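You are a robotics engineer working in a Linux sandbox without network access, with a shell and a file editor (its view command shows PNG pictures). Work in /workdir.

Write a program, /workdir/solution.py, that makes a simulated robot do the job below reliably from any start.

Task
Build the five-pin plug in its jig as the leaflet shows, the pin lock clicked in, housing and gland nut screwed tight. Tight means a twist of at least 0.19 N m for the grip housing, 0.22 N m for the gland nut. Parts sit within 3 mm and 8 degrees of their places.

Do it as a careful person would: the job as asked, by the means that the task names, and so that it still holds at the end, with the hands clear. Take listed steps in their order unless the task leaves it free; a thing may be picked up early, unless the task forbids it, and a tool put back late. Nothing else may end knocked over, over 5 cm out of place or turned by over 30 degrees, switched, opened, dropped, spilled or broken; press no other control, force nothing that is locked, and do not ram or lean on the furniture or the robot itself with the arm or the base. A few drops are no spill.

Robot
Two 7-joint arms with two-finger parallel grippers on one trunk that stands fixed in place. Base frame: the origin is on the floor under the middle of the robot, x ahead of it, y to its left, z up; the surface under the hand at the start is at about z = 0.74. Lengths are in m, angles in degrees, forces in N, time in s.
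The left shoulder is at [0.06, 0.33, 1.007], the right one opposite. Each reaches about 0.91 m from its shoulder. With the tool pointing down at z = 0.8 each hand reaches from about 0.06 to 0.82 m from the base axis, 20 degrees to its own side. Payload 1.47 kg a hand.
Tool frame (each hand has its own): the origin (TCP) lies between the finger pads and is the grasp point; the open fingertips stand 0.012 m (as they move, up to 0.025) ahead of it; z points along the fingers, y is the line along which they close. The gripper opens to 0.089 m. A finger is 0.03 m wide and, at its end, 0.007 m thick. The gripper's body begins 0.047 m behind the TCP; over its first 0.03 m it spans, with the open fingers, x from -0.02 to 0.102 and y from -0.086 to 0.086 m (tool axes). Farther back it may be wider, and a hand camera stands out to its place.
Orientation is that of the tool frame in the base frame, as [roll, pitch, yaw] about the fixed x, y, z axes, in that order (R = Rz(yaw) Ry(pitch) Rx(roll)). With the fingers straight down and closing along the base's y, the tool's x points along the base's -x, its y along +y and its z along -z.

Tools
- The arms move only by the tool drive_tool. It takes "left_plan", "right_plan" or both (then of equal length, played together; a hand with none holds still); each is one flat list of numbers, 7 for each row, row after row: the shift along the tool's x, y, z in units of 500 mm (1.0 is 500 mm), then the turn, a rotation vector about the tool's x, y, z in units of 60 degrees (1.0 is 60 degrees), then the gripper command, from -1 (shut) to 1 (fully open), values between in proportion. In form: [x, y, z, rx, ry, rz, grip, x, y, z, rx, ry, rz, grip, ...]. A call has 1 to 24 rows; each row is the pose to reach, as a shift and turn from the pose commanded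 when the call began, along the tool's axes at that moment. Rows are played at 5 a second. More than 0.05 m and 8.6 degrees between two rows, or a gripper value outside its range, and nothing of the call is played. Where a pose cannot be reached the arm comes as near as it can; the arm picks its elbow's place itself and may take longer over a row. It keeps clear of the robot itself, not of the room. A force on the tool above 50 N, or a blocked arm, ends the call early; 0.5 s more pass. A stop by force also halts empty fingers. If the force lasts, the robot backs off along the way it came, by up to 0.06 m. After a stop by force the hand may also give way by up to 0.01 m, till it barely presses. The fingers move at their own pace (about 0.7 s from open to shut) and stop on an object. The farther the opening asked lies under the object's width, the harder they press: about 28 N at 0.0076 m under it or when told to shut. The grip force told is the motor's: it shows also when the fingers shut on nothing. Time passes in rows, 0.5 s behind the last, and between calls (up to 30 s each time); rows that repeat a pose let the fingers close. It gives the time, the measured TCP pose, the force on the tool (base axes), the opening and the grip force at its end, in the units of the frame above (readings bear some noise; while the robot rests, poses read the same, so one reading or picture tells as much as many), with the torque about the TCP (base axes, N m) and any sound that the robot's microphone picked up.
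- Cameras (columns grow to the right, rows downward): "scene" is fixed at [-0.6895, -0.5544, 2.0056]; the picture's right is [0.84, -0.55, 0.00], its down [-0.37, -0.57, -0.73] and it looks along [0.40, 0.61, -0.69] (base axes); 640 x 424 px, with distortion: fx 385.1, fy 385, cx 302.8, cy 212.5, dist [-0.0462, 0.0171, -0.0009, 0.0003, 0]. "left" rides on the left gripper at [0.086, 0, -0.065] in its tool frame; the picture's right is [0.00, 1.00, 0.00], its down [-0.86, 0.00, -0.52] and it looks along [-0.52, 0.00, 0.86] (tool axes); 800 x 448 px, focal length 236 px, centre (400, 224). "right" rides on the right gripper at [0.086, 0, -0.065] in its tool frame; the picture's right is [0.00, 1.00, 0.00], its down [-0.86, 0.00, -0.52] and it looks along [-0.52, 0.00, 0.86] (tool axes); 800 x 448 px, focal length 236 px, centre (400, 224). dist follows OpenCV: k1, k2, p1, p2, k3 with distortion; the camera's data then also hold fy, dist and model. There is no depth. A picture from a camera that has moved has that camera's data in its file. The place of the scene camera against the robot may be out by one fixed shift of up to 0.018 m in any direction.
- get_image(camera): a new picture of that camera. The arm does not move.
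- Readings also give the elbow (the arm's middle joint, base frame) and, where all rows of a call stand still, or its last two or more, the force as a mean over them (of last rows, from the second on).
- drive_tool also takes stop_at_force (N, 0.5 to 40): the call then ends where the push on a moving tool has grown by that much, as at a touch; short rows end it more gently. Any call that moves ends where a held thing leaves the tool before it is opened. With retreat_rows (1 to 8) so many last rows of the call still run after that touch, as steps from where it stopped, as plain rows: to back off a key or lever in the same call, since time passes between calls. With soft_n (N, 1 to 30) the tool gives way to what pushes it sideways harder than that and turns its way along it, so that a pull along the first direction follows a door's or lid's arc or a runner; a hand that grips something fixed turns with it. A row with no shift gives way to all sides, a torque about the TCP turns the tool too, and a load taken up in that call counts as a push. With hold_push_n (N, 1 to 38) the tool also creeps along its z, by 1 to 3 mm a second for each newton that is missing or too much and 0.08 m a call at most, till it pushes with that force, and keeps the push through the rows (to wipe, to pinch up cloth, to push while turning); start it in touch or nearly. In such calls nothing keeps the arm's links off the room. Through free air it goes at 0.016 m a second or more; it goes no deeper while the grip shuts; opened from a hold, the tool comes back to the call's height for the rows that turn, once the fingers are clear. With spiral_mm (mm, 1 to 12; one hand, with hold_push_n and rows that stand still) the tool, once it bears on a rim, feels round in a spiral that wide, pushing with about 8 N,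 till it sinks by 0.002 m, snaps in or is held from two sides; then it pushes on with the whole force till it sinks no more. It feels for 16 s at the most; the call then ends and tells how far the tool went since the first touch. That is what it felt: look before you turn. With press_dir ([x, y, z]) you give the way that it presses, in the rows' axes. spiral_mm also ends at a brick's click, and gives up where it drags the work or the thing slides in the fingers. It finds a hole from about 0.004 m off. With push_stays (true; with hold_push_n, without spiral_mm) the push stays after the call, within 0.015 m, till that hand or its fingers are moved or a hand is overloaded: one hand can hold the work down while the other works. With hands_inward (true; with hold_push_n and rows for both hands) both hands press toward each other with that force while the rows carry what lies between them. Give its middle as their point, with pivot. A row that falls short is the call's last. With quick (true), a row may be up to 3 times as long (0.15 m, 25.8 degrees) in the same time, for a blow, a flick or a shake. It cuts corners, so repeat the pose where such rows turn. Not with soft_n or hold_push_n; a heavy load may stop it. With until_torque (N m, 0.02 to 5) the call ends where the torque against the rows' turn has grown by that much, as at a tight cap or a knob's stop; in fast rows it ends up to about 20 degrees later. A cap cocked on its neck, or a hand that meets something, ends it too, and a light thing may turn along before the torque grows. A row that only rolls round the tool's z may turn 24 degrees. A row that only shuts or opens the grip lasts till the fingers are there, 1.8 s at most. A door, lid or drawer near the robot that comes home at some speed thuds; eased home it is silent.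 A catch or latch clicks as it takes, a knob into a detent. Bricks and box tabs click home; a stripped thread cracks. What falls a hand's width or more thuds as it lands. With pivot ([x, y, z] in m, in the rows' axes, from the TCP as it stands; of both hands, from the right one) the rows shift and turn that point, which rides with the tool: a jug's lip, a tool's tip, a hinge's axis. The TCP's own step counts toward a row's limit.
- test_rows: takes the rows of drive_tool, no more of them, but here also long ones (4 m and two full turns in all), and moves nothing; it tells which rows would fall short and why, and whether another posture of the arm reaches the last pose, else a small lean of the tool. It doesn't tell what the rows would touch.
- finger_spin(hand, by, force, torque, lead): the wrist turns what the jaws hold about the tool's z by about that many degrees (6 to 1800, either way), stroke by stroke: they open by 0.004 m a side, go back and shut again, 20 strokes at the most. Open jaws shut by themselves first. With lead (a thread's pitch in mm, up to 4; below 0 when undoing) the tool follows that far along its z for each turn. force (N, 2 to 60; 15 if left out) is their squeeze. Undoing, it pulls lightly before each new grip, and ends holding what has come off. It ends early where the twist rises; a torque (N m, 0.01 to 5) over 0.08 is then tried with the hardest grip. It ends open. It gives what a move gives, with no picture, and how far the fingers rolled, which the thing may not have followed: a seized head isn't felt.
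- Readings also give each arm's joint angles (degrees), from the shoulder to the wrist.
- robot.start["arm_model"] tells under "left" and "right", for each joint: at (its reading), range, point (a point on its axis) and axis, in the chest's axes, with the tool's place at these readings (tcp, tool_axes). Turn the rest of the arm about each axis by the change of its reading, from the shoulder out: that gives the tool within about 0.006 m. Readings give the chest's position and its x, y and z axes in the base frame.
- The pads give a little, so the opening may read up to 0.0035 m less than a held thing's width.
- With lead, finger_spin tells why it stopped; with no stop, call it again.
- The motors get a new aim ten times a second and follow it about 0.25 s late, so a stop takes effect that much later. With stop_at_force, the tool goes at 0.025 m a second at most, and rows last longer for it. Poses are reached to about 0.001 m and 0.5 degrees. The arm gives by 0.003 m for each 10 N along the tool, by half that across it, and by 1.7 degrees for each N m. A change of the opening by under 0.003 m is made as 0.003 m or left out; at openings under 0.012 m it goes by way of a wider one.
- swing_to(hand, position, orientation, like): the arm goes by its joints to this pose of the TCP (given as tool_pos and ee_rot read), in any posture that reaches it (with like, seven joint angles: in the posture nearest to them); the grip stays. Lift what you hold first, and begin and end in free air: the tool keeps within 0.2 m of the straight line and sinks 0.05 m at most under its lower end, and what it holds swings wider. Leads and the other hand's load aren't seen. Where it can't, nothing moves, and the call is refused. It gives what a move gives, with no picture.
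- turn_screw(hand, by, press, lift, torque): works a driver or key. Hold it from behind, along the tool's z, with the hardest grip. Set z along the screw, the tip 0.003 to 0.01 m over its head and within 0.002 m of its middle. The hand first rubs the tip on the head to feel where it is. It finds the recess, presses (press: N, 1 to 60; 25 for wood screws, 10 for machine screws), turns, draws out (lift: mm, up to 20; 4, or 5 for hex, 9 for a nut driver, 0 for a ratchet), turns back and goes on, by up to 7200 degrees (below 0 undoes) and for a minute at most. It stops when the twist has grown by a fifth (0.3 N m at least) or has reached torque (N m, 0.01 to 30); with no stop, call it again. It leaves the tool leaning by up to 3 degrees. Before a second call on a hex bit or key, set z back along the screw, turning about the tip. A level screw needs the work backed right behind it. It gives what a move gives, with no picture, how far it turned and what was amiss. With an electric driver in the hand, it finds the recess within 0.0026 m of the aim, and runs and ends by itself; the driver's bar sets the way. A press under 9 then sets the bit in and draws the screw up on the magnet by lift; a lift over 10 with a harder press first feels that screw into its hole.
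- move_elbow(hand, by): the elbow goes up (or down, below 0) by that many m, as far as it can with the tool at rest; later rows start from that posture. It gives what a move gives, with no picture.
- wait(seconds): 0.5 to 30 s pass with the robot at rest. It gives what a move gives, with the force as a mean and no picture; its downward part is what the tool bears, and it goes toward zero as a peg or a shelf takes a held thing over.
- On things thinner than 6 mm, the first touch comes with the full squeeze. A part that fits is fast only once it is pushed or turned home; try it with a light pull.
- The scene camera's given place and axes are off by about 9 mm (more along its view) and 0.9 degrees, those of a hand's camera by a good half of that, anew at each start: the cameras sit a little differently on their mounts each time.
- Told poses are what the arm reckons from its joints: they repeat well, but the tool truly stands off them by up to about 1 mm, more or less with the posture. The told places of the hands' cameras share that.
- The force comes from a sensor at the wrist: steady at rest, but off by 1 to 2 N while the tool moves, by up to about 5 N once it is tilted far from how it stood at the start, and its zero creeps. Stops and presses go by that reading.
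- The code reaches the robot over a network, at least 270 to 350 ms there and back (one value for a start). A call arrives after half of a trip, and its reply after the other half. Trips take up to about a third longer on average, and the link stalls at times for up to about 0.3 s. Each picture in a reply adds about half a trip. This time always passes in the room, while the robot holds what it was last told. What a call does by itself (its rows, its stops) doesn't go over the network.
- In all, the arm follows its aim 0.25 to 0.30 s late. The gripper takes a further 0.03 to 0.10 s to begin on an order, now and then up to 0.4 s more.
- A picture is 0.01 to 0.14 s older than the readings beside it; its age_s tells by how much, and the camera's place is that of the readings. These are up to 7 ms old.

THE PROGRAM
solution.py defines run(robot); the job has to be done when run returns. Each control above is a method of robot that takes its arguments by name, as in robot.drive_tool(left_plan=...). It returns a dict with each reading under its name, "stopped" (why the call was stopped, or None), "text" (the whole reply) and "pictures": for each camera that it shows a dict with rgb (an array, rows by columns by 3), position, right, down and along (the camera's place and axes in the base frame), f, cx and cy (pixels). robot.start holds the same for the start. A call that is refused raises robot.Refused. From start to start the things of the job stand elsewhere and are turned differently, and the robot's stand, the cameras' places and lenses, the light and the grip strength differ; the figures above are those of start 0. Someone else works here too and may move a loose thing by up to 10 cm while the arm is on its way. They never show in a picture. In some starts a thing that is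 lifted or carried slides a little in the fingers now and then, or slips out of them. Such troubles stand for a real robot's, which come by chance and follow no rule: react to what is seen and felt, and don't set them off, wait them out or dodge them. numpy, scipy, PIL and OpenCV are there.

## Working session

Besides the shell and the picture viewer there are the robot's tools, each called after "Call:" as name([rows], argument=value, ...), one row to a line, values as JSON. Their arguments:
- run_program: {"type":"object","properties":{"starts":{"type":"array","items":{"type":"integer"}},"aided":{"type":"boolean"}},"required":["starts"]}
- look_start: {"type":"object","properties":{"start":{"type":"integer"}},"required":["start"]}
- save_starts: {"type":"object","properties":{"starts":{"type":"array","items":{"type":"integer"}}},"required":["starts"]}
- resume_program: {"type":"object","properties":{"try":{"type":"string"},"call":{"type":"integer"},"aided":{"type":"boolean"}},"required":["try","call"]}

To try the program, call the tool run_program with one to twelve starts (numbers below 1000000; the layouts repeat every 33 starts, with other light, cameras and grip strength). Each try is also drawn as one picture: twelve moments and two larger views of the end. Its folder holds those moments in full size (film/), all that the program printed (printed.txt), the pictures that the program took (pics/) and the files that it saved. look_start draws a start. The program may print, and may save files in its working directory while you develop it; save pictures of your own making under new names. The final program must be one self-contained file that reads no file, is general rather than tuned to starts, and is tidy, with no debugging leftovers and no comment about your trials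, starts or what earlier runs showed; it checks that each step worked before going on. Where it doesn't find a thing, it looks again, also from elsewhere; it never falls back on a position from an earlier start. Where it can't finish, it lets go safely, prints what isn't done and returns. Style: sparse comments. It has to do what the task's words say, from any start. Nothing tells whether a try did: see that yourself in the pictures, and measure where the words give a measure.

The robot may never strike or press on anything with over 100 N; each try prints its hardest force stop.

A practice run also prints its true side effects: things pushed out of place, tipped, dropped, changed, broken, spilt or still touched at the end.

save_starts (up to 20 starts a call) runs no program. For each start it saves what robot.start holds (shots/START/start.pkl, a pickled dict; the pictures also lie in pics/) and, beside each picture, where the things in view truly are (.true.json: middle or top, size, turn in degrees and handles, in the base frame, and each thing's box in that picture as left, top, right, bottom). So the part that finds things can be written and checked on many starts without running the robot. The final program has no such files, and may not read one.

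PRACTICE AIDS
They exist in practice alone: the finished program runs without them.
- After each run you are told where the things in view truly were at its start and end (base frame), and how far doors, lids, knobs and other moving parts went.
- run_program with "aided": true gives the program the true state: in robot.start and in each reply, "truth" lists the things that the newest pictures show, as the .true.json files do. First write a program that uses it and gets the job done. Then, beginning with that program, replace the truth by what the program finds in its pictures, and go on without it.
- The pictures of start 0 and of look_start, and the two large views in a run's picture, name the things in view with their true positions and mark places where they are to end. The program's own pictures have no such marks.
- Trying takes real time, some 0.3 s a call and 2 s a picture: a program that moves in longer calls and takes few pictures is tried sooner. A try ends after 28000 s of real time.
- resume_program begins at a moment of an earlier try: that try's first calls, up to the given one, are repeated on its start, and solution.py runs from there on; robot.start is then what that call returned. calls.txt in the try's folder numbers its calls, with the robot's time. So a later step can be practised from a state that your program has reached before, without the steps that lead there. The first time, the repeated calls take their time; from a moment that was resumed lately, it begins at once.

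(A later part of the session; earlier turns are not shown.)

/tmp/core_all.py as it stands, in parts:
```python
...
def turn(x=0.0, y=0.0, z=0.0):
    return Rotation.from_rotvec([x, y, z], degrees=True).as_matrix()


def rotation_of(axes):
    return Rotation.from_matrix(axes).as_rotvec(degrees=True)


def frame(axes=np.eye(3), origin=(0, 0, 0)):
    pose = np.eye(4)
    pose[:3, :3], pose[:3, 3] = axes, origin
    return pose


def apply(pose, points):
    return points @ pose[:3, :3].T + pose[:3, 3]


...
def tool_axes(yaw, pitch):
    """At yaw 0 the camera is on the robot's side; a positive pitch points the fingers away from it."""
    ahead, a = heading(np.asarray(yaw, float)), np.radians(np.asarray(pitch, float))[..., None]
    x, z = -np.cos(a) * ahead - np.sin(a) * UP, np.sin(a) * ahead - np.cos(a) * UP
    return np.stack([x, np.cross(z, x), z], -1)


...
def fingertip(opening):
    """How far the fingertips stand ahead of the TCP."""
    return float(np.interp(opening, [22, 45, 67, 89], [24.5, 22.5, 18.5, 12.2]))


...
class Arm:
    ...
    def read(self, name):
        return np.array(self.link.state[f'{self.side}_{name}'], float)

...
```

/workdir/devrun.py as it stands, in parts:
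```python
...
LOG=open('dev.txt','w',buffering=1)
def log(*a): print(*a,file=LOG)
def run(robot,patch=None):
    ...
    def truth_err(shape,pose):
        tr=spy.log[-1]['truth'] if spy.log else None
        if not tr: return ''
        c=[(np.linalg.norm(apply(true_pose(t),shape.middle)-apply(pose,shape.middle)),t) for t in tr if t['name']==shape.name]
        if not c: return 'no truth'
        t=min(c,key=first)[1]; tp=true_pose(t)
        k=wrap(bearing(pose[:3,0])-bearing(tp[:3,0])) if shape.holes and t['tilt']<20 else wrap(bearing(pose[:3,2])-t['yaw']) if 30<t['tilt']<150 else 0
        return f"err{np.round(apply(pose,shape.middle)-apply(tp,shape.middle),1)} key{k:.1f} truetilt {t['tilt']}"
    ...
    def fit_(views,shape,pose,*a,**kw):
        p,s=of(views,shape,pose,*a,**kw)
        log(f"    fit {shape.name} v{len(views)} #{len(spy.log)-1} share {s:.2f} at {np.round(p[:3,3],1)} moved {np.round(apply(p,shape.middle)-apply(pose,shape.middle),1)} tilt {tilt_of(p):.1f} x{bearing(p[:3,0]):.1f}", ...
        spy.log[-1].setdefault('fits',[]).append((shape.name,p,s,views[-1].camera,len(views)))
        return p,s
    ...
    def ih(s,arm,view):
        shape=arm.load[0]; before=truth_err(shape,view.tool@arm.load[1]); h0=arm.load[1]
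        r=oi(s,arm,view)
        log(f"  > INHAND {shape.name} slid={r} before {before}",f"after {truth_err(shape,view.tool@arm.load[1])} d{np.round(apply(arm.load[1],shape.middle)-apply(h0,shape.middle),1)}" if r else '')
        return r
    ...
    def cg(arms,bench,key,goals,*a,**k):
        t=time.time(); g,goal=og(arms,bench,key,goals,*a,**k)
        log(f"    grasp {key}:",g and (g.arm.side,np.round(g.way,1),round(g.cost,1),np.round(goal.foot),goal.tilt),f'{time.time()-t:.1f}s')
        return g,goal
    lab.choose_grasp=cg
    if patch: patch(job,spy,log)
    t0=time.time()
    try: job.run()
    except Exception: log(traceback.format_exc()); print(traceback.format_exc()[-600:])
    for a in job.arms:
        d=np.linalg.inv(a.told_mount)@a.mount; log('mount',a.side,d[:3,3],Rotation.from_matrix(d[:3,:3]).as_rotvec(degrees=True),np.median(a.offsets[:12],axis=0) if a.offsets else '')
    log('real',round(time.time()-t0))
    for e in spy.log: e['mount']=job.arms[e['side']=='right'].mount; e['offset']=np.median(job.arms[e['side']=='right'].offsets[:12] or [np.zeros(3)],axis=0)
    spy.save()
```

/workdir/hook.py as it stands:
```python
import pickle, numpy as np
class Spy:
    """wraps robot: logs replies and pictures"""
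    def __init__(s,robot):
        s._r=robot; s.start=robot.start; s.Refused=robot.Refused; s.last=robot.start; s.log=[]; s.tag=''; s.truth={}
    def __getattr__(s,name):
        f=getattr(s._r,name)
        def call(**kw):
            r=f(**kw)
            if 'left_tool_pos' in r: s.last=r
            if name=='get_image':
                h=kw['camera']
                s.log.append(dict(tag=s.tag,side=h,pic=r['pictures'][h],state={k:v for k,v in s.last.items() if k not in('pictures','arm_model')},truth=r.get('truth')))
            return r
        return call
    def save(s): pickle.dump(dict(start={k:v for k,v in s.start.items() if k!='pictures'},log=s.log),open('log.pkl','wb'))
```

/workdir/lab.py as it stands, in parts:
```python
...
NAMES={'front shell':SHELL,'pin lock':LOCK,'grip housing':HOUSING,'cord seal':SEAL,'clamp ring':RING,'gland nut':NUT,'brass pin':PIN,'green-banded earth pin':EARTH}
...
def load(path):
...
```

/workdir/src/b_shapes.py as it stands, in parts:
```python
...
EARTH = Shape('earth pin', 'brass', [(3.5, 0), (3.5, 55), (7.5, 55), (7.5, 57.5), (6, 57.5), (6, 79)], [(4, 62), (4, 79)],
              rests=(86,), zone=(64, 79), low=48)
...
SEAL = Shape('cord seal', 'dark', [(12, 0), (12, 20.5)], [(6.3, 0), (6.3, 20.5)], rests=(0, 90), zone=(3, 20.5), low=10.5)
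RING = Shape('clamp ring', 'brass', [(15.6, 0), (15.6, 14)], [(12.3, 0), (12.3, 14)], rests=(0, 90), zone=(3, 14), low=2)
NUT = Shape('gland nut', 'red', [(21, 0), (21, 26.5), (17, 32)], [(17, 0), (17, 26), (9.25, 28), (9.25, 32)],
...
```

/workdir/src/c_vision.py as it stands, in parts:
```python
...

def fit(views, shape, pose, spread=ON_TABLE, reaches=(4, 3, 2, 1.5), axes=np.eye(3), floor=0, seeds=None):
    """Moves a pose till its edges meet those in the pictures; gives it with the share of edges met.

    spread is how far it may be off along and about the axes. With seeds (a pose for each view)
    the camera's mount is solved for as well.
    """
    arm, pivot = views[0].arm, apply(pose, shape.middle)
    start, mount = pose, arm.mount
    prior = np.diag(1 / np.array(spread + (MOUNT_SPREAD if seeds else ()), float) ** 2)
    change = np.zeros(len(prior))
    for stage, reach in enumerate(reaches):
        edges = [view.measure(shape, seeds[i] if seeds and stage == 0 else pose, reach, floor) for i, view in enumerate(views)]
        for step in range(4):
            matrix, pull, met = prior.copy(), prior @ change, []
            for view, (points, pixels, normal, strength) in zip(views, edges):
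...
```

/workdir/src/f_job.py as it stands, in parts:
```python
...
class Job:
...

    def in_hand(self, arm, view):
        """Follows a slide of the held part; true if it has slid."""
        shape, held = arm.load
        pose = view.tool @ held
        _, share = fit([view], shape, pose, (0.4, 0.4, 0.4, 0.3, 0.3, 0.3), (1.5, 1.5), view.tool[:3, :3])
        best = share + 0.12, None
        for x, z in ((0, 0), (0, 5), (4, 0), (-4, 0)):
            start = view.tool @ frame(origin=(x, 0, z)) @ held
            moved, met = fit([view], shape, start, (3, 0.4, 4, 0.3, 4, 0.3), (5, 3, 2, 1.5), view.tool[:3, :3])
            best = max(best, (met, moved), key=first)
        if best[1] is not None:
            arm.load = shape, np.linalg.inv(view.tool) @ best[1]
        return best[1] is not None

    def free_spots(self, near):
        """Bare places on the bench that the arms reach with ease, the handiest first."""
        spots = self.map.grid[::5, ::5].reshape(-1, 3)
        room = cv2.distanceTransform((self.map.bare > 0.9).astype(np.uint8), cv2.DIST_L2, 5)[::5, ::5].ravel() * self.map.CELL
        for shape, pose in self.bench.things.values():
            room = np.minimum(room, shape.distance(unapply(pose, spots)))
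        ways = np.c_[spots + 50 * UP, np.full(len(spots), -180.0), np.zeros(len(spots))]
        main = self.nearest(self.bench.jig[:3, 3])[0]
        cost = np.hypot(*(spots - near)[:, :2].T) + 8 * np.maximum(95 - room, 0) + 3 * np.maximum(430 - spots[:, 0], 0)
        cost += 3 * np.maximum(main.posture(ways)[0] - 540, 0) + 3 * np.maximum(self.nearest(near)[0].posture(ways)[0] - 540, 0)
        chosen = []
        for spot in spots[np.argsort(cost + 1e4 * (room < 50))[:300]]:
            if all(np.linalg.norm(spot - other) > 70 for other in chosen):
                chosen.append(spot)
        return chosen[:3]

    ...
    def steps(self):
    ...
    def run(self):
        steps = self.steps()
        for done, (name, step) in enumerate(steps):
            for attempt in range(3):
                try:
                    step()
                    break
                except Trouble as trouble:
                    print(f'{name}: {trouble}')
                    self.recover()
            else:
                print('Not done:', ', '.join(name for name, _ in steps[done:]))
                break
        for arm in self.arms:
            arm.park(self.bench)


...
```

View /workdir/v/m.png

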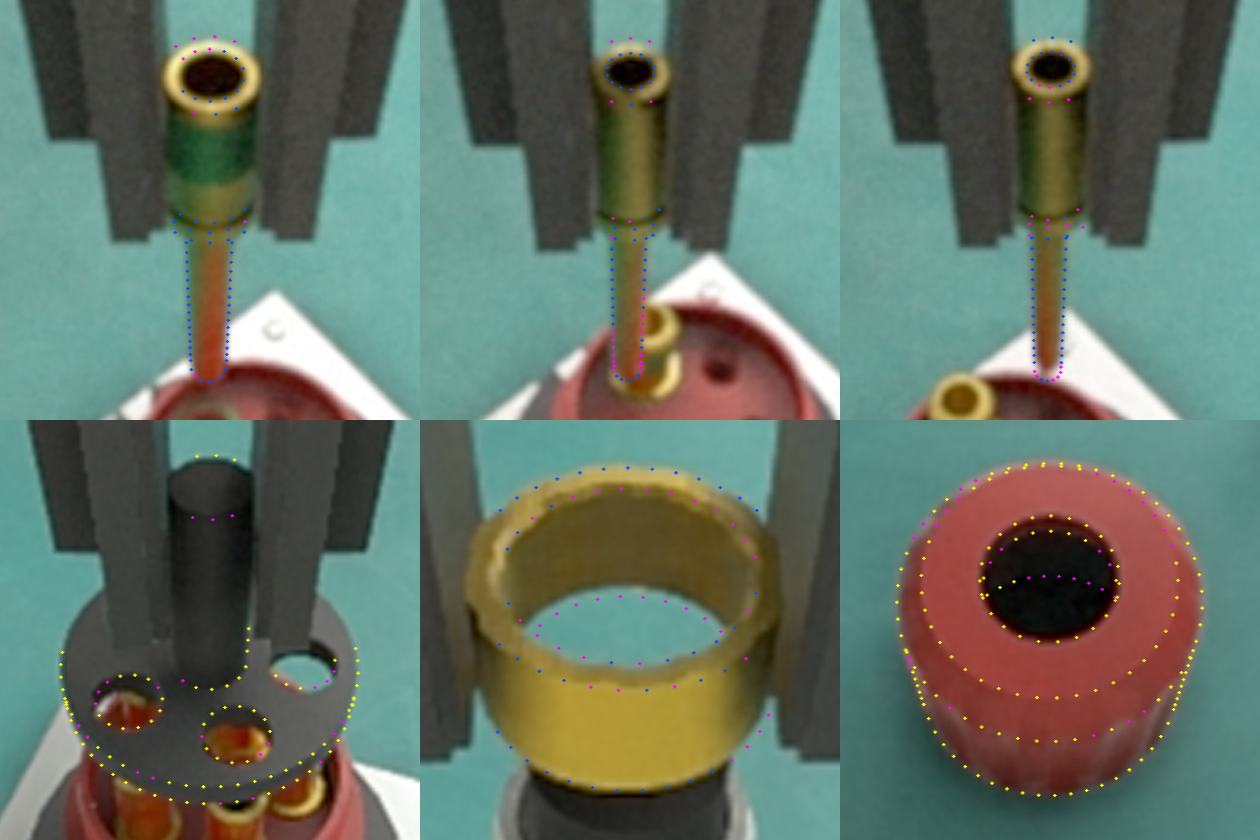

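```bash
cd /workdir; python - <<'E'
p='src/c_vision.py'; s=open(p).read()
s=s.replace("axes=np.eye(3), floor=0, seeds=None):","axes=np.eye(3), floor=0, seeds=None, pivot=None):")
s=s.replace("arm, pivot = views[0].arm, apply(pose, shape.middle)","arm, pivot = views[0].arm, apply(pose, shape.middle) if pivot is None else pivot")
open(p,'w').write(s)
p='src/b_shapes.py'; s=open(p).read()
s=s.replace("[(12.3, 0), (12.3, 14)]","[(13.5, 0), (12.3, 1.4), (12.3, 14)]")
open(p,'w').write(s)
p='src/f_job.py'; s=open(p).read()
a=s.index("    def in_hand("); b=s.index("    def free_spots(")
s=s[:a]+'''    def in_hand(self, arm, view):
        """Follows the held part as it slides down or swivels between the pads."""
        shape, held = arm.load
        pose, axes = view.tool @ held, tool_axes(arm.way[3], 0)
        pads = apply(view.tool, UP * (fingertip(arm.opening) - 7))
        kept, share = fit([view], shape, pose, (0.3, 0.4, 0.5, 0.3, 0.4, 0.3), (1.5, 1.5), axes, pivot=pads)
        best = share + 0.12, kept
        for drop, swivel in ((0, 0), (-4, 0), (4, 0), (9, 0), (0, 8), (0, -8)):
            spin = turn(*axes[:, 1] * swivel)
            start = frame(spin, pads - spin @ pads - drop * UP) @ pose
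            slid, met = fit([view], shape, start, (0.3, 0.4, 4, 0.3, 4, 0.3), (5, 3, 2, 1.5), axes, pivot=pads)
            best = max(best, (met, slid), key=first)
        arm.load = shape, np.linalg.inv(view.tool) @ best[1]
        return best[1] is not kept

'''+s[b:]
open(p,'w').write(s)
p='devrun.py'; s=open(p).read()
s=s.replace("""        r=oi(s,arm,view)
""","""        global quiet
        quiet=[]; r=oi(s,arm,view); sh,quiet=quiet,None
""").replace("""d{np.round(apply(arm.load[1],shape.middle)-apply(h0,shape.middle),1)}" if r else '')""","""d{np.round(apply(arm.load[1],shape.middle)-apply(h0,shape.middle),1)} r{rotation_of(arm.load[1][:3,:3]@h0[:3,:3].T)[1]:.1f} shares {sh[0]:.2f} {max(sh[1:]):.2f}")""")
s=s.replace("""        p,s=of(views,shape,pose,*a,**kw)
        log(""","""        p,s=of(views,shape,pose,*a,**kw)
        if quiet is not None: quiet.append(s)
        else: log(""").replace("def log(*a)","quiet=None\ndef log(*a)")
s=s.replace("if t['name']==shape.name]","if t['name']==shape.name.replace('earth','green-banded earth')]").replace("if shape.name in NAMES else","if shape.name in NAMES or shape is EARTH else")
s=s.replace("print(traceback.format_exc()[-600:])","print(traceback.format_exc()[-200:])")
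open(p,'w').write(s)
p='src/f_job.py'; s=open(p).read()
s=s.replace("""                print('Not done:', ', '.join(name for name, _ in steps[done:]))""","""                print(f'Not done: {name} and what follows it')""").replace("for done, (name, step) in enumerate(steps):","for name, step in steps:")
open(p,'w').write(s)
E
cat > ev.sh <<'E'
#!/bin/bash
# events of runs
for r in runs/$1*; do echo "== $r $(grep -c TOUCH $r/dev.txt) touches; picks $(grep -c '> t.* pick' $r/dev.txt); $(tail -1 $r/dev.txt)"; grep -E "slid=True|!!!|Error|Trouble|> t.* search|heard" $r/dev.txt | sed 's/ key0.0//g; s/truetilt/tt/g; s/ q[-0-9,]*//' | grep -v "hold_push.*snap" | tr -s ' ' | cut -c1-200 | head -${2:-14}; done
E
chmod +x ev.sh; python -c "import lab"
```

```text
(no output)
```

Call:
run_program(starts=[0,1,4,5,6,7], aided=true)

```text
start 0: the program ran to its end; ended at 926 s after 432 calls; force stops 0; side effects: none; picture: runs/023_start0/film.png
truly, at the start (base frame, m): front shell middle [0.486, 0.105, 0.774], turned -165.0 degrees; brass pin middle [0.7, 0.37, 0.783], turned -90.0 degrees; brass pin middle [0.7, 0.34, 0.783], turned -90.0 degrees; green-banded earth pin middle [0.7, 0.31, 0.785], turned -90.0 degrees; brass pin middle [0.7, 0.28, 0.783], turned -90.0 degrees; brass pin middle [0.7, 0.25, 0.783], turned -90.0 degrees; cord seal middle [0.571, -0.288, 0.75], turned -40.0 degrees; clamp ring middle [0.811, -0.118, 0.747], turned -174.0 degrees; pin lock middle [0.758, -0.209, 0.76], turned -27.0 degrees; grip housing middle [0.496, -0.2, 0.766], turned -85.0 degrees; gland nut middle [0.626, -0.13, 0.756], turned -93.0 degrees
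truly, at the end (base frame, m): front shell middle [0.628, 0.1, 0.786], turned -90.0 degrees; cord seal middle [0.631, 0.1, 0.908], turned 59.0 degrees; grip housing middle [0.63, 0.1, 0.855], turned 106.0 degrees; gland nut middle [0.63, 0.1, 0.909], turned -108.0 degrees; scrap tray middle [0.64, -0.58, 0.755], turned -90.0 degrees
grip housing: the grip housing slipped out of the fingers
grip housing: the grip housing slipped out of the fingers

start 1: the program ran to its end; ended at 441 s after 223 calls; force stops 0; side effects: none; picture: runs/023_start1/film.png
truly, at the start (base frame, m): front shell middle [0.734, 0.049, 0.774], turned 21.0 degrees; brass pin middle [0.7, 0.27, 0.783], turned -90.0 degrees; brass pin middle [0.7, 0.24, 0.783], turned -90.0 degrees; green-banded earth pin middle [0.7, 0.21, 0.785], turned -90.0 degrees; brass pin middle [0.7, 0.18, 0.783], turned -90.0 degrees; brass pin middle [0.7, 0.15, 0.783], turned -90.0 degrees; cord seal middle [0.759, -0.334, 0.75], turned -8.0 degrees; clamp ring middle [0.432, -0.06, 0.747], turned -161.0 degrees; pin lock middle [0.667, -0.264, 0.76], turned -149.0 degrees; grip housing middle [0.421, -0.283, 0.766], turned -163.0 degrees; gland nut middle [0.617, 0.135, 0.756], turned 125.0 degrees
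truly, at the end (base frame, m): front shell middle [0.628, 0.0, 0.786], turned -90.0 degrees; brass pin middle [0.7, 0.27, 0.783], turned -90.0 degrees; brass pin middle [0.7, 0.24, 0.783], turned -90.0 degrees; green-banded earth pin middle [0.7, 0.21, 0.785], turned -90.0 degrees; brass pin middle [0.7, 0.18, 0.783], turned -90.0 degrees; brass pin middle [0.7, 0.15, 0.783], turned -90.0 degrees; cord seal middle [0.759, -0.334, 0.75], turned -8.0 degrees; clamp ring middle [0.432, -0.06, 0.747], turned -161.0 degrees; pin lock middle [0.667, -0.264, 0.76], turned -149.0 degrees; grip housing middle [0.421, -0.283, 0.766], turned -163.0 degrees; gland nut middle [0.617, 0.135, 0.756], turned 125.0 degrees; scrap tray middle [0.64, -0.68, 0.755], turned -90.0 degrees
pin 1 of 5: the earth pin was not found
pin 1 of 5: the earth pin was not found
pin 1 of 5: the earth pin was not found
Not done: pin 1 of 5 and what follows it

start 4: the program ran to its end; ended at 796 s after 363 calls; force stops 0; side effects: none; picture: runs/023_start4/film.png
truly, at the start (base frame, m): front shell middle [0.791, 0.277, 0.774], turned 120.0 degrees; brass pin middle [0.7, 0.22, 0.783], turned -90.0 degrees; brass pin middle [0.7, 0.19, 0.783], turned -90.0 degrees; green-banded earth pin middle [0.7, 0.16, 0.785], turned -90.0 degrees; brass pin middle [0.7, 0.13, 0.783], turned -90.0 degrees; brass pin middle [0.7, 0.1, 0.783], turned -90.0 degrees; cord seal middle [0.709, -0.396, 0.75], turned -7.0 degrees; clamp ring middle [0.527, -0.337, 0.747], turned 72.0 degrees; pin lock middle [0.752, -0.007, 0.76], turned -54.0 degrees; grip housing middle [0.729, -0.107, 0.766], turned 115.0 degrees; gland nut middle [0.685, -0.333, 0.756], turned -21.0 degrees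; two-way adapter middle [0.568, 0.821, 0.749], turned 10.0 degrees; brown mailer right inner wall middle [0.483, 0.956, 0.741], turned to 0.0 degrees (shut 90.0, open 0.0); brown mailer right wall top middle [0.483, 0.99, 0.741], turned to 0.0 degrees (shut 90.0, open 0.0)
truly, at the end (base frame, m): front shell middle [0.628, -0.05, 0.786], turned -89.0 degrees; brass pin middle [0.625, -0.036, 0.797], turned -89.0 degrees; brass pin middle [0.642, -0.041, 0.797], turned -175.0 degrees; green-banded earth pin middle [0.615, -0.05, 0.794], turned -38.0 degrees; brass pin middle [0.642, -0.058, 0.797], turned -114.0 degrees; brass pin middle [0.626, -0.064, 0.797], turned -87.0 degrees; clamp ring middle [0.63, -0.05, 0.914], turned 96.0 degrees; pin lock middle [0.63, -0.05, 0.833], turned -89.0 degrees; grip housing middle [0.63, -0.05, 0.855], turned -64.0 degrees; gland nut middle [0.63, -0.05, 0.909], turned 1.0 degrees; two-way adapter middle [0.568, 0.821, 0.749], turned 10.0 degrees; scrap tray middle [0.64, -0.73, 0.755], turned -90.0 degrees
truly, parts that move: brown mailer right inner wall turns from 90 (shut) to 0 (open) degrees: 0 at the start, 0 to 0 on the way, 0 at the end; brown mailer right wall top turns from 90 (shut) to 0 (open) degrees: 0 at the start, 0 to 0 on the way, 0 at the end

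start 5: the program ran to its end; ended at 590 s after 320 calls; force stops 0; side effects: none; picture: runs/023_start5/film.png
truly, at the start (base frame, m): front shell middle [0.575, 0.182, 0.774], turned -47.0 degrees; brass pin middle [0.7, 0.27, 0.783], turned -90.0 degrees; brass pin middle [0.7, 0.24, 0.783], turned -90.0 degrees; green-banded earth pin middle [0.7, 0.21, 0.785], turned -90.0 degrees; brass pin middle [0.7, 0.18, 0.783], turned -90.0 degrees; brass pin middle [0.7, 0.15, 0.783], turned -90.0 degrees; cord seal middle [0.696, 0.071, 0.75], turned 35.0 degrees; clamp ring middle [0.629, -0.324, 0.747], turned -172.0 degrees; pin lock middle [0.703, -0.109, 0.76], turned 84.0 degrees; grip housing middle [0.585, -0.141, 0.766], turned 178.0 degrees; gland nut middle [0.672, -0.218, 0.756], turned 28.0 degrees; two-way adapter middle [0.568, 0.871, 0.749], turned 10.0 degrees
truly, at the end (base frame, m): front shell middle [0.628, 0.0, 0.786], turned -90.0 degrees; brass pin middle [0.7, 0.27, 0.783], turned -90.0 degrees; brass pin middle [0.7, 0.24, 0.783], turned -90.0 degrees; green-banded earth pin middle [0.615, -0.001, 0.795], turned -39.0 degrees; brass pin middle [0.643, -0.009, 0.797], turned -74.0 degrees; brass pin middle [0.626, -0.015, 0.797], turned -45.0 degrees; cord seal middle [0.696, 0.071, 0.75], turned 35.0 degrees; clamp ring middle [0.629, -0.324, 0.747], turned -172.0 degrees; pin lock middle [0.703, -0.109, 0.76], turned 84.0 degrees; grip housing middle [0.585, -0.141, 0.766], turned 178.0 degrees; gland nut middle [0.672, -0.218, 0.756], turned 28.0 degrees; scrap tray middle [0.64, -0.68, 0.755], turned -90.0 degrees
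pin 4 of 5: the brass pin was not found
pin 4 of 5: the brass pin was not found
pin 4 of 5: the brass pin was not found
Not done: pin 4 of 5 and what follows it

start 6: the program ran to its end; ended at 138 s after 68 calls; force stops 0; side effects: none; picture: runs/023_start6/film.png
truly, at the start (base frame, m): front shell middle [0.782, -0.07, 0.774], turned 119.0 degrees; brass pin middle [0.75, 0.32, 0.783], turned -90.0 degrees; brass pin middle [0.75, 0.29, 0.783], turned -90.0 degrees; green-banded earth pin middle [0.75, 0.26, 0.785], turned -90.0 degrees; brass pin middle [0.75, 0.23, 0.783], turned -90.0 degrees; brass pin middle [0.75, 0.2, 0.783], turned -90.0 degrees; cord seal middle [0.657, -0.088, 0.75], turned -31.0 degrees; clamp ring middle [0.629, -0.272, 0.747], turned -99.0 degrees; pin lock middle [0.538, -0.08, 0.76], turned 100.0 degrees; grip housing middle [0.698, -0.214, 0.766], turned 95.0 degrees; gland nut middle [0.644, 0.207, 0.756], turned 85.0 degrees
truly, at the end (base frame, m): front shell middle [0.711, -0.091, 0.774], turned 119.0 degrees; brass pin middle [0.75, 0.32, 0.783], turned -90.0 degrees; brass pin middle [0.75, 0.29, 0.783], turned -90.0 degrees; green-banded earth pin middle [0.75, 0.26, 0.785], turned -90.0 degrees; brass pin middle [0.75, 0.23, 0.783], turned -90.0 degrees; brass pin middle [0.75, 0.2, 0.783], turned -90.0 degrees; cord seal middle [0.657, -0.088, 0.75], turned -31.0 degrees; clamp ring middle [0.629, -0.272, 0.747], turned -99.0 degrees; pin lock middle [0.538, -0.08, 0.76], turned 100.0 degrees; grip housing middle [0.698, -0.214, 0.766], turned 95.0 degrees; gland nut middle [0.644, 0.207, 0.756], turned 85.0 degrees; leaflet middle [0.962, 0.029, 0.873], turned -86.0 degrees
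front shell: the front shell slipped out of the fingers
Trouble(f'the {self.side} hand was stopped: {reason}')
lab.Trouble: the right hand was stopped: stopped in row 1 (right hand): the held thing left the tool; the commanded pose is now the measured one

start 7: the program ran to its end; ended at 869 s after 373 calls; force stops 0; side effects: none; picture: runs/023_start7/film.png
truly, at the start (base frame, m): front shell middle [0.601, -0.158, 0.774], turned 130.0 degrees; brass pin middle [0.7, 0.27, 0.783], turned -90.0 degrees; brass pin middle [0.7, 0.24, 0.783], turned -90.0 degrees; green-banded earth pin middle [0.7, 0.21, 0.785], turned -90.0 degrees; brass pin middle [0.7, 0.18, 0.783], turned -90.0 degrees; brass pin middle [0.7, 0.15, 0.783], turned -90.0 degrees; cord seal middle [0.576, -0.407, 0.75], turned -13.0 degrees; clamp ring middle [0.756, -0.274, 0.747], turned -78.0 degrees; pin lock middle [0.538, 0.133, 0.76], turned 147.0 degrees; grip housing middle [0.733, -0.059, 0.766], turned -105.0 degrees; gland nut middle [0.752, 0.099, 0.756], turned -157.0 degrees
truly, at the end (base frame, m): front shell middle [0.628, 0.0, 0.786], turned -91.0 degrees; cord seal middle [0.63, 0.0, 0.908], turned 28.0 degrees; clamp ring middle [0.631, 0.0, 0.914], turned -48.0 degrees; grip housing middle [0.63, 0.0, 0.855], turned 121.0 degrees; gland nut middle [0.63, 0.0, 0.909], turned -166.0 degrees; scrap tray middle [0.64, -0.68, 0.755], turned -90.0 degrees
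```

```bash
cd /workdir; ./ev.sh 023
```

```text
== runs/023_start0 12 touches; picks 14; real 364
 > INHAND brass pin slid=True before err[ 0.6 -0.9 -0.8] tt 0 after err[ 2.6 -1.4 -0.2] tt 0 d[ 2.1 -0.3 -0.5] r4.4 shares 0.71 0.85
!!! grip housing: the grip housing slipped out of the fingers
 > t433.2 search 
!!! grip housing: the grip housing slipped out of the fingers
 > t541.4 search 
 > INHAND grip housing slid=True before err[ 0.3 -0.8 5.1] tt 1 after err[-0.2 -0.6 0.1] tt 1 d[-0.4 0. 5.1] r-0.1 shares 0.30 0.47
 > INHAND clamp ring slid=True before err[ 0.2 -2.4 -2.1] tt 1 after err[ 0.9 -2.3 -1.1] tt 1 d[-0.5 -0.6 -0.9] r-0.3 shares 0.49 0.87
== runs/023_start1 1 touches; picks 2; real 169
 > t162.9 search 
!!! pin 1 of 5: the earth pin was not found
 > t249.9 search 
!!! pin 1 of 5: the earth pin was not found
 > t338.3 search 
!!! pin 1 of 5: the earth pin was not found
!!! Not done: pin 1 of 5 and what follows it
== runs/023_start4 13 touches; picks 13; real 326
 > INHAND earth pin slid=True before err[ 0.1 -1. -0.2] tt 0 after err[-0.4 -0.5 1.2] tt 0 d[-0.7 -0.1 -1.4] r-1.5 shares 0.68 0.85
 > INHAND brass pin slid=True before err[ 0.3 -0.9 -0.4] tt 0 after err[0.3 0.4 1.2] tt 0 d[-1.3 -0. -1.6] r-2.8 shares 0.46 0.64
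 > INHAND brass pin slid=True before err[ 0.6 -1.5 -0.4] tt 1 after err[ 0.2 -0.6 0.7] tt 1 d[-0.8 -0.6 -1.1] r-1.5 shares 0.47 0.63
 > INHAND brass pin slid=True before err[-0.9 0.3 -0.7] tt 1 after err[1. 0. 0.9] tt 1 d[-2. -0.3 -1.5] r-3.9 shares 0.59 0.73
== runs/023_start5 12 touches; picks 5; real 223
 > INHAND earth pin slid=True before err[-1.4 1.9 -0.3] tt 1 after err[-0.5 1.4 -2.6] tt 1 d[ 0.9 -0.2 2.3] r1.5 shares 0.65 0.82
 > INHAND brass pin slid=True before err[-2.1 3.1 -2.2] tt 1 after err[-3.1 5.1 -2.5] tt 1 d[-2.2 -0.5 0.3] r-4.5 shares 0.49 0.61
 > t316.3 search 
!!! pin 4 of 5: the brass pin was not found
 > t407.3 search 
!!! pin 4 of 5: the brass pin was not found
 > t494.5 search 
!!! pin 4 of 5: the brass pin was not found
!!! Not done: pin 4 of 5 and what follows it
== runs/023_start6 0 touches; picks 1; real 51
!!! front shell: the front shell slipped out of the fingers
 raise Trouble(f'the {self.load[0].name} slipped out of the fingers')
lab.Trouble: the front shell slipped out of the fingers
 raise Trouble(f'the {self.side} hand was stopped: {reason}')
lab.Trouble: the right hand was stopped: stopped in row 1 (right hand): the held thing left the tool; the commanded pose is now the measured one
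== runs/023_start7 8 touches; picks 14; real 346
 > INHAND brass pin slid=True before err[ 0.7 0.2 -1.2] tt 0 after err[-0.3 0.7 0.1] tt 0 d[-1. -0.1 -1.3] r-2.0 shares 0.72 0.86
 > INHAND cord seal slid=True before err[ 0.3 -0.3 0.2] tt 2 after err[0.1 0.1 0.8] tt 2 d[-0. -0.5 -0.6] r0.5 shares 0.49 0.62
```

```bash
cd /workdir && wc -l src/*.py && cat src/a_geometry.py src/b_shapes.py
```

```text
  125 src/a_geometry.py
  118 src/b_shapes.py
  246 src/c_vision.py
  218 src/d_arm.py
  117 src/e_plan.py
  524 src/f_job.py
 1348 total
"""Builds the five-pin plug in its jig. Lengths are in mm, angles in degrees, forces in N.

A "way" is a tool pose (x, y, z, yaw, pitch) whose fingers close along a level line.
A part's frame has its origin at the foot, z along the axis and x toward the rib or green mark.
"""
import heapq
import itertools
from functools import partial

import cv2
import numpy as np
from scipy.spatial.transform import Rotation

TABLE = 740.0
UP = np.array([0, 0, 1.0])


class Trouble(Exception):
    pass


# ---------------------------------------------------------------- geometry

def turn(x=0.0, y=0.0, z=0.0):
    return Rotation.from_rotvec([x, y, z], degrees=True).as_matrix()


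def rotation_of(axes):
    return Rotation.from_matrix(axes).as_rotvec(degrees=True)


def frame(axes=np.eye(3), origin=(0, 0, 0)):
    pose = np.eye(4)
    pose[:3, :3], pose[:3, 3] = axes, origin
    return pose


def apply(pose, points):
    return points @ pose[:3, :3].T + pose[:3, 3]


def unapply(pose, points):
    return (points - pose[:3, 3]) @ pose[:3, :3]


def unit(v):
    return v / np.maximum(np.linalg.norm(v, axis=-1, keepdims=True), 1e-9)


def wrap(angle):
    return (angle + 180) % 360 - 180


def bearing(v):
    return np.degrees(np.arctan2(v[..., 1], v[..., 0]))


def heading(angle):
    a = np.radians(angle)
    return np.stack([np.cos(a), np.sin(a), 0 * a], -1)


def tilt_of(pose):
    return np.degrees(np.arccos(np.clip(pose[2, 2], -1, 1)))


def tool_axes(yaw, pitch):
    """At yaw 0 the camera is on the robot's side; a positive pitch points the fingers away from it."""
    ahead, a = heading(np.asarray(yaw, float)), np.radians(np.asarray(pitch, float))[..., None]
    x, z = -np.cos(a) * ahead - np.sin(a) * UP, np.sin(a) * ahead - np.cos(a) * UP
    return np.stack([x, np.cross(z, x), z], -1)


def tool_frame(way):
    return frame(tool_axes(way[3], way[4]), way[:3])


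def raised(way, height):
    return way + np.multiply.outer(height, [0, 0, 1.0, 0, 0])


def between(a, b, step, swing):
    """Ways from a to b, without a."""
    count = max(np.linalg.norm((b - a)[:3]) / step, np.linalg.norm((b - a)[3:]) / swing)
    return np.linspace(a, b, int(count) + 2)[1:]


def box_distance(points, low, high):
    gap = np.maximum(np.subtract(low, points), points - high)
    return np.linalg.norm(np.maximum(gap, 0), axis=-1) + np.minimum(gap.max(-1), 0)


def box_points(low, high, step):
    ticks = [np.linspace(a, b, int(abs(b - a) / step) + 2) for a, b in zip(low, high)]
    points = np.stack(np.meshgrid(*ticks), -1).reshape(-1, 3)
    return points[((points == low) | (points == high)).any(1)]


def circle(radius, z, count=24, centre=(0, 0, 0)):
    return radius * heading((np.arange(count) + 0.5) * 360 / count) + z * UP + centre


# ---------------------------------------------------------------- the hand

def fingertip(opening):
    """How far the fingertips stand ahead of the TCP."""
    return float(np.interp(opening, [22, 45, 67, 89], [24.5, 22.5, 18.5, 12.2]))


def finger_boxes(opening):
    tip, y = fingertip(opening), opening / 2
    knuckle, level = np.interp(opening, [0, 44, 89], [52, 72, 86]), np.interp(opening, [0, 44, 89], [-34, -42, -47])
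    boxes = [((-15, y, tip - 5), (15, y + 8, tip)), ((-15, y, tip - 45), (15, y + 14, tip - 5)),
             ((-8, y, level), (8, (y + 14 + knuckle) / 2, tip - 42)), ((-8, y, -90), (8, knuckle, level))]
    return boxes + [((a[0], -b[1], a[2]), (b[0], -a[1], b[2])) for a, b in boxes]


HAND_BOXES = [((-20, -52, -85), (20, 52, -43)), ((-38, -48, -190), (38, 48, -85)),
              ((-58, -16, -118), (-38, 16, -82)), ((80, -22, -100), (110, 22, -60)),
              ((38, -16, -130), (95, 16, -88))]
BODY_POINTS = np.vstack([box_points(*box, 22) for box in HAND_BOXES] + [circle(65, z, 10) for z in (-195, -240, -285)])


def hand_points(opening):
    return np.vstack([box_points(*box, 8 if box[1][0] > 10 else 18) for box in finger_boxes(opening)] + [BODY_POINTS])


# ---------------------------------------------------------------- the things

class Shape:
    """A turned body: (radius, height) outlines, further visible circles and lines, and how it is gripped.

    rests: tilts at which it can lie; zone: the heights between which the pads take it;
    low: how near its foot the fingers may come when it is put into the plug.
    """

    def __init__(self, name, colour, outer, inner=(), holes=(), lines=(), rests=(0,), zone=(0, 0), low=0):
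        self.name, self.colour, self.rests, self.zone, self.low = name, colour, rests, zone, low
        self.outer, self.inner = np.array(outer, float), np.array(inner, float).reshape(-1, 2)
        self.holes, self.lines = holes, lines
        self.radius, self.height = self.outer.max(0)
        self.middle = UP * self.height / 2
        self.rings = np.array([circle(r, z) for r, z in self.outer])
        heights = np.r_[self.outer[:, 1], np.arange(5, self.height, 9)]
        self.skin = np.vstack([circle(self.radius_at(z), z, 14) for z in heights])

    def radius_at(self, z):
        return np.interp(z, self.outer[:, 1] + 1e-3 * np.arange(len(self.outer)), self.outer[:, 0])

    def distance(self, points):
        r, z = np.hypot(points[..., 0], points[..., 1]), points[..., 2]
        best = np.full(r.shape, np.inf)
        for (r0, z0), (r1, z1) in zip(self.outer, self.outer[1:]):
            if z1 > z0:
                out, over = r - np.interp(z, [z0, z1], [r0, r1]), np.maximum(z0 - z, z - z1)
                gap = np.hypot(np.maximum(out, 0), np.maximum(over, 0)) + np.minimum(np.maximum(out, over), 0)
                best = np.minimum(best, gap)
        return best

    def contains(self, points):
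        r, z = np.hypot(points[..., 0], points[..., 1]), points[..., 2]
        bore = np.interp(z, self.inner[:, 1], self.inner[:, 0], 0, 0) if len(self.inner) else 0
        return (z > 0.05) & (z < self.height - 0.05) & (r < self.radius_at(z) - 0.1) & (r > bore + 0.1)

    def resting(self, middle, tilt=0.0, toward=0.0):
        axes = turn(z=toward) @ turn(y=tilt)
        origin = np.r_[middle[:2], 0] - axes @ self.middle
        origin[2] = TABLE - (self.outer[:, 1] * axes[2, 2] - self.outer[:, 0] * abs(np.sin(np.radians(tilt)))).min()
        return frame(axes, origin)

    def edges(self, eye, keyed):
        """Points and directions of the edges that show from eye."""
        rims = [(r, z, np.zeros(3)) for r, z in np.vstack([self.outer, self.inner])] + list(self.holes if keyed else ())
        points, along = [], []
        for r, z, centre in rims:
            ring = circle(1, 0, int(np.clip(2.5 * r, 14, 60)))
            points.append(centre + r * ring + z * UP)
            along.append(np.cross(UP, ring))
        lines = list(self.lines if keyed else ())
        for (r0, z0), (r1, z1) in zip(self.outer, self.outer[1:]):
            if z1 - z0 > 4:
                cosine = (r0 + (r1 - r0) * (eye[2] - z0) / (z1 - z0)) / max(np.hypot(*eye[:2]), 1e-6)
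                for sign in (-1, 1) if abs(cosine) < 1 else ():
                    out = heading(bearing(eye) + sign * np.degrees(np.arccos(cosine)))
                    lines.append((r0 * out + z0 * UP, r1 * out + z1 * UP))
        for a, b in lines:
            run = np.linspace(a, b, int(np.linalg.norm(np.subtract(a, b)) / 3) + 3)[1:-1]
            points.append(run)
            along.append(np.tile(unit(np.subtract(b, a)), (len(run), 1)))
        points, along = np.vstack(points), np.vstack(along)
        rays = points[:, None] + unit(eye - points)[:, None] * np.geomspace(1.2, 110, 45)[:, None]
        shown = ~self.contains(rays).any(1)
        return points[shown], along[shown]


def rectangle(x, y, z):
    corners = [np.array(c, float) for c in ((x, y, z), (-x, y, z), (-x, -y, z), (x, -y, z))]
    return list(zip(corners, corners[1:] + corners[:1]))


PIN_CIRCLE = 15 * heading(72.0 * np.arange(5))
JIG = Shape('jig', 'dark', [(45.5, 12), (45.5, 34)], [(32.3, 12), (32.3, 32.5), (33.8, 34)], lines=rectangle(55, 65, 12))
SHELL = Shape('front shell', 'red', [(31.5, 0), (31.5, 50), (26.3, 50), (26.3, 68)], [(24, 58), (24, 68)],
              holes=[(4.7, 58, c) for c in PIN_CIRCLE[1:]] + [(5.3, 58, PIN_CIRCLE[0]), (8, 58, PIN_CIRCLE[0])],
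              rests=(0, 90, 180), zone=(32, 49.5), low=31)
EARTH = Shape('earth pin', 'brass', [(3.5, 0), (3.5, 55), (7.5, 55), (7.5, 57.5), (6, 57.5), (6, 79)], [(4, 62), (4, 79)],
              rests=(86,), zone=(64, 79), low=48)
PIN = Shape('brass pin', 'brass', [(2.5, 0), (2.5, 50), (6.25, 50), (6.25, 52.5), (5, 52.5), (5, 74)], [(2.7, 60), (2.7, 74)],
            rests=(86,), zone=(59, 74), low=44)
LOCK = Shape('pin lock', 'dark', [(23.8, 0), (23.8, 5), (6, 5), (6, 39)],
             holes=[(5.2, 5, c) for c in PIN_CIRCLE[1:]] + [(6.4, 5, PIN_CIRCLE[0]), (8.6, 5, PIN_CIRCLE[0])],
             rests=(0, 117.6), zone=(14, 39), low=23)
HOUSING = Shape('grip housing', 'white', [(30.6, 0), (30.6, 30), (25.1, 42), (22.7, 78), (16.4, 85.4), (16.4, 105)],
                [(27.7, 0), (27.7, 20), (12.7, 85), (12.7, 105)], rests=(99.4, 0, 180), zone=(52, 78), low=30)
SEAL = Shape('cord seal', 'dark', [(12, 0), (12, 20.5)], [(6.3, 0), (6.3, 20.5)], rests=(0, 90), zone=(3, 20.5), low=10.5)
RING = Shape('clamp ring', 'brass', [(15.6, 0), (15.6, 14)], [(13.5, 0), (12.3, 1.4), (12.3, 14)], rests=(0, 90), zone=(3, 14), low=2)
NUT = Shape('gland nut', 'red', [(21, 0), (21, 26.5), (17, 32)], [(17, 0), (17, 26), (9.25, 28), (9.25, 32)],
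            rests=(0, 90, 180), zone=(4, 26), low=3)
LOOSE = (SHELL, LOCK, HOUSING, SEAL, RING, NUT)


class Bench:
    """What the hands have to keep clear of."""

    def __init__(self, jig, rack, leaflet):
        self.jig, self.rack, self.leaflet = jig, rack, leaflet
        self.things = {}

    def clearance(self, ways, body, skip=None):
        """For each way, the least distance of the body's points from all but the table."""
        points = body @ tool_axes(ways[:, 3], ways[:, 4]).transpose(0, 2, 1) + ways[:, None, :3]
        sheet = unapply(self.leaflet, points)
        face = sheet @ unit(np.array([-265.0, 0, 140]))
        gaps = np.maximum(box_distance(sheet, (0, -212, -50), (195, 212, 267)), face)
        blocks = [(self.jig, 90, lambda p: np.minimum(JIG.distance(p), box_distance(p, (-55, -65, 0), (55, 65, 12)))),
                  (self.rack, 105, lambda p: np.minimum(box_distance(p, (-14, -78, 0), (14, 78, 36)),
                                                        box_distance(p, (-20, -98, 0), (20, 98, 8))))]
        blocks += [(pose, np.hypot(shape.radius, shape.height), shape.distance)
                   for key, (shape, pose) in self.things.items() if key != skip]
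        for pose, size, distance in blocks:
            near = ((points - pose[:3, 3]) ** 2).sum(-1) < (size + 25) ** 2
            gaps[near] = np.minimum(gaps[near], distance(unapply(pose, points[near])))
        return gaps.min(1), points[..., 2].min(1) - TABLE
```

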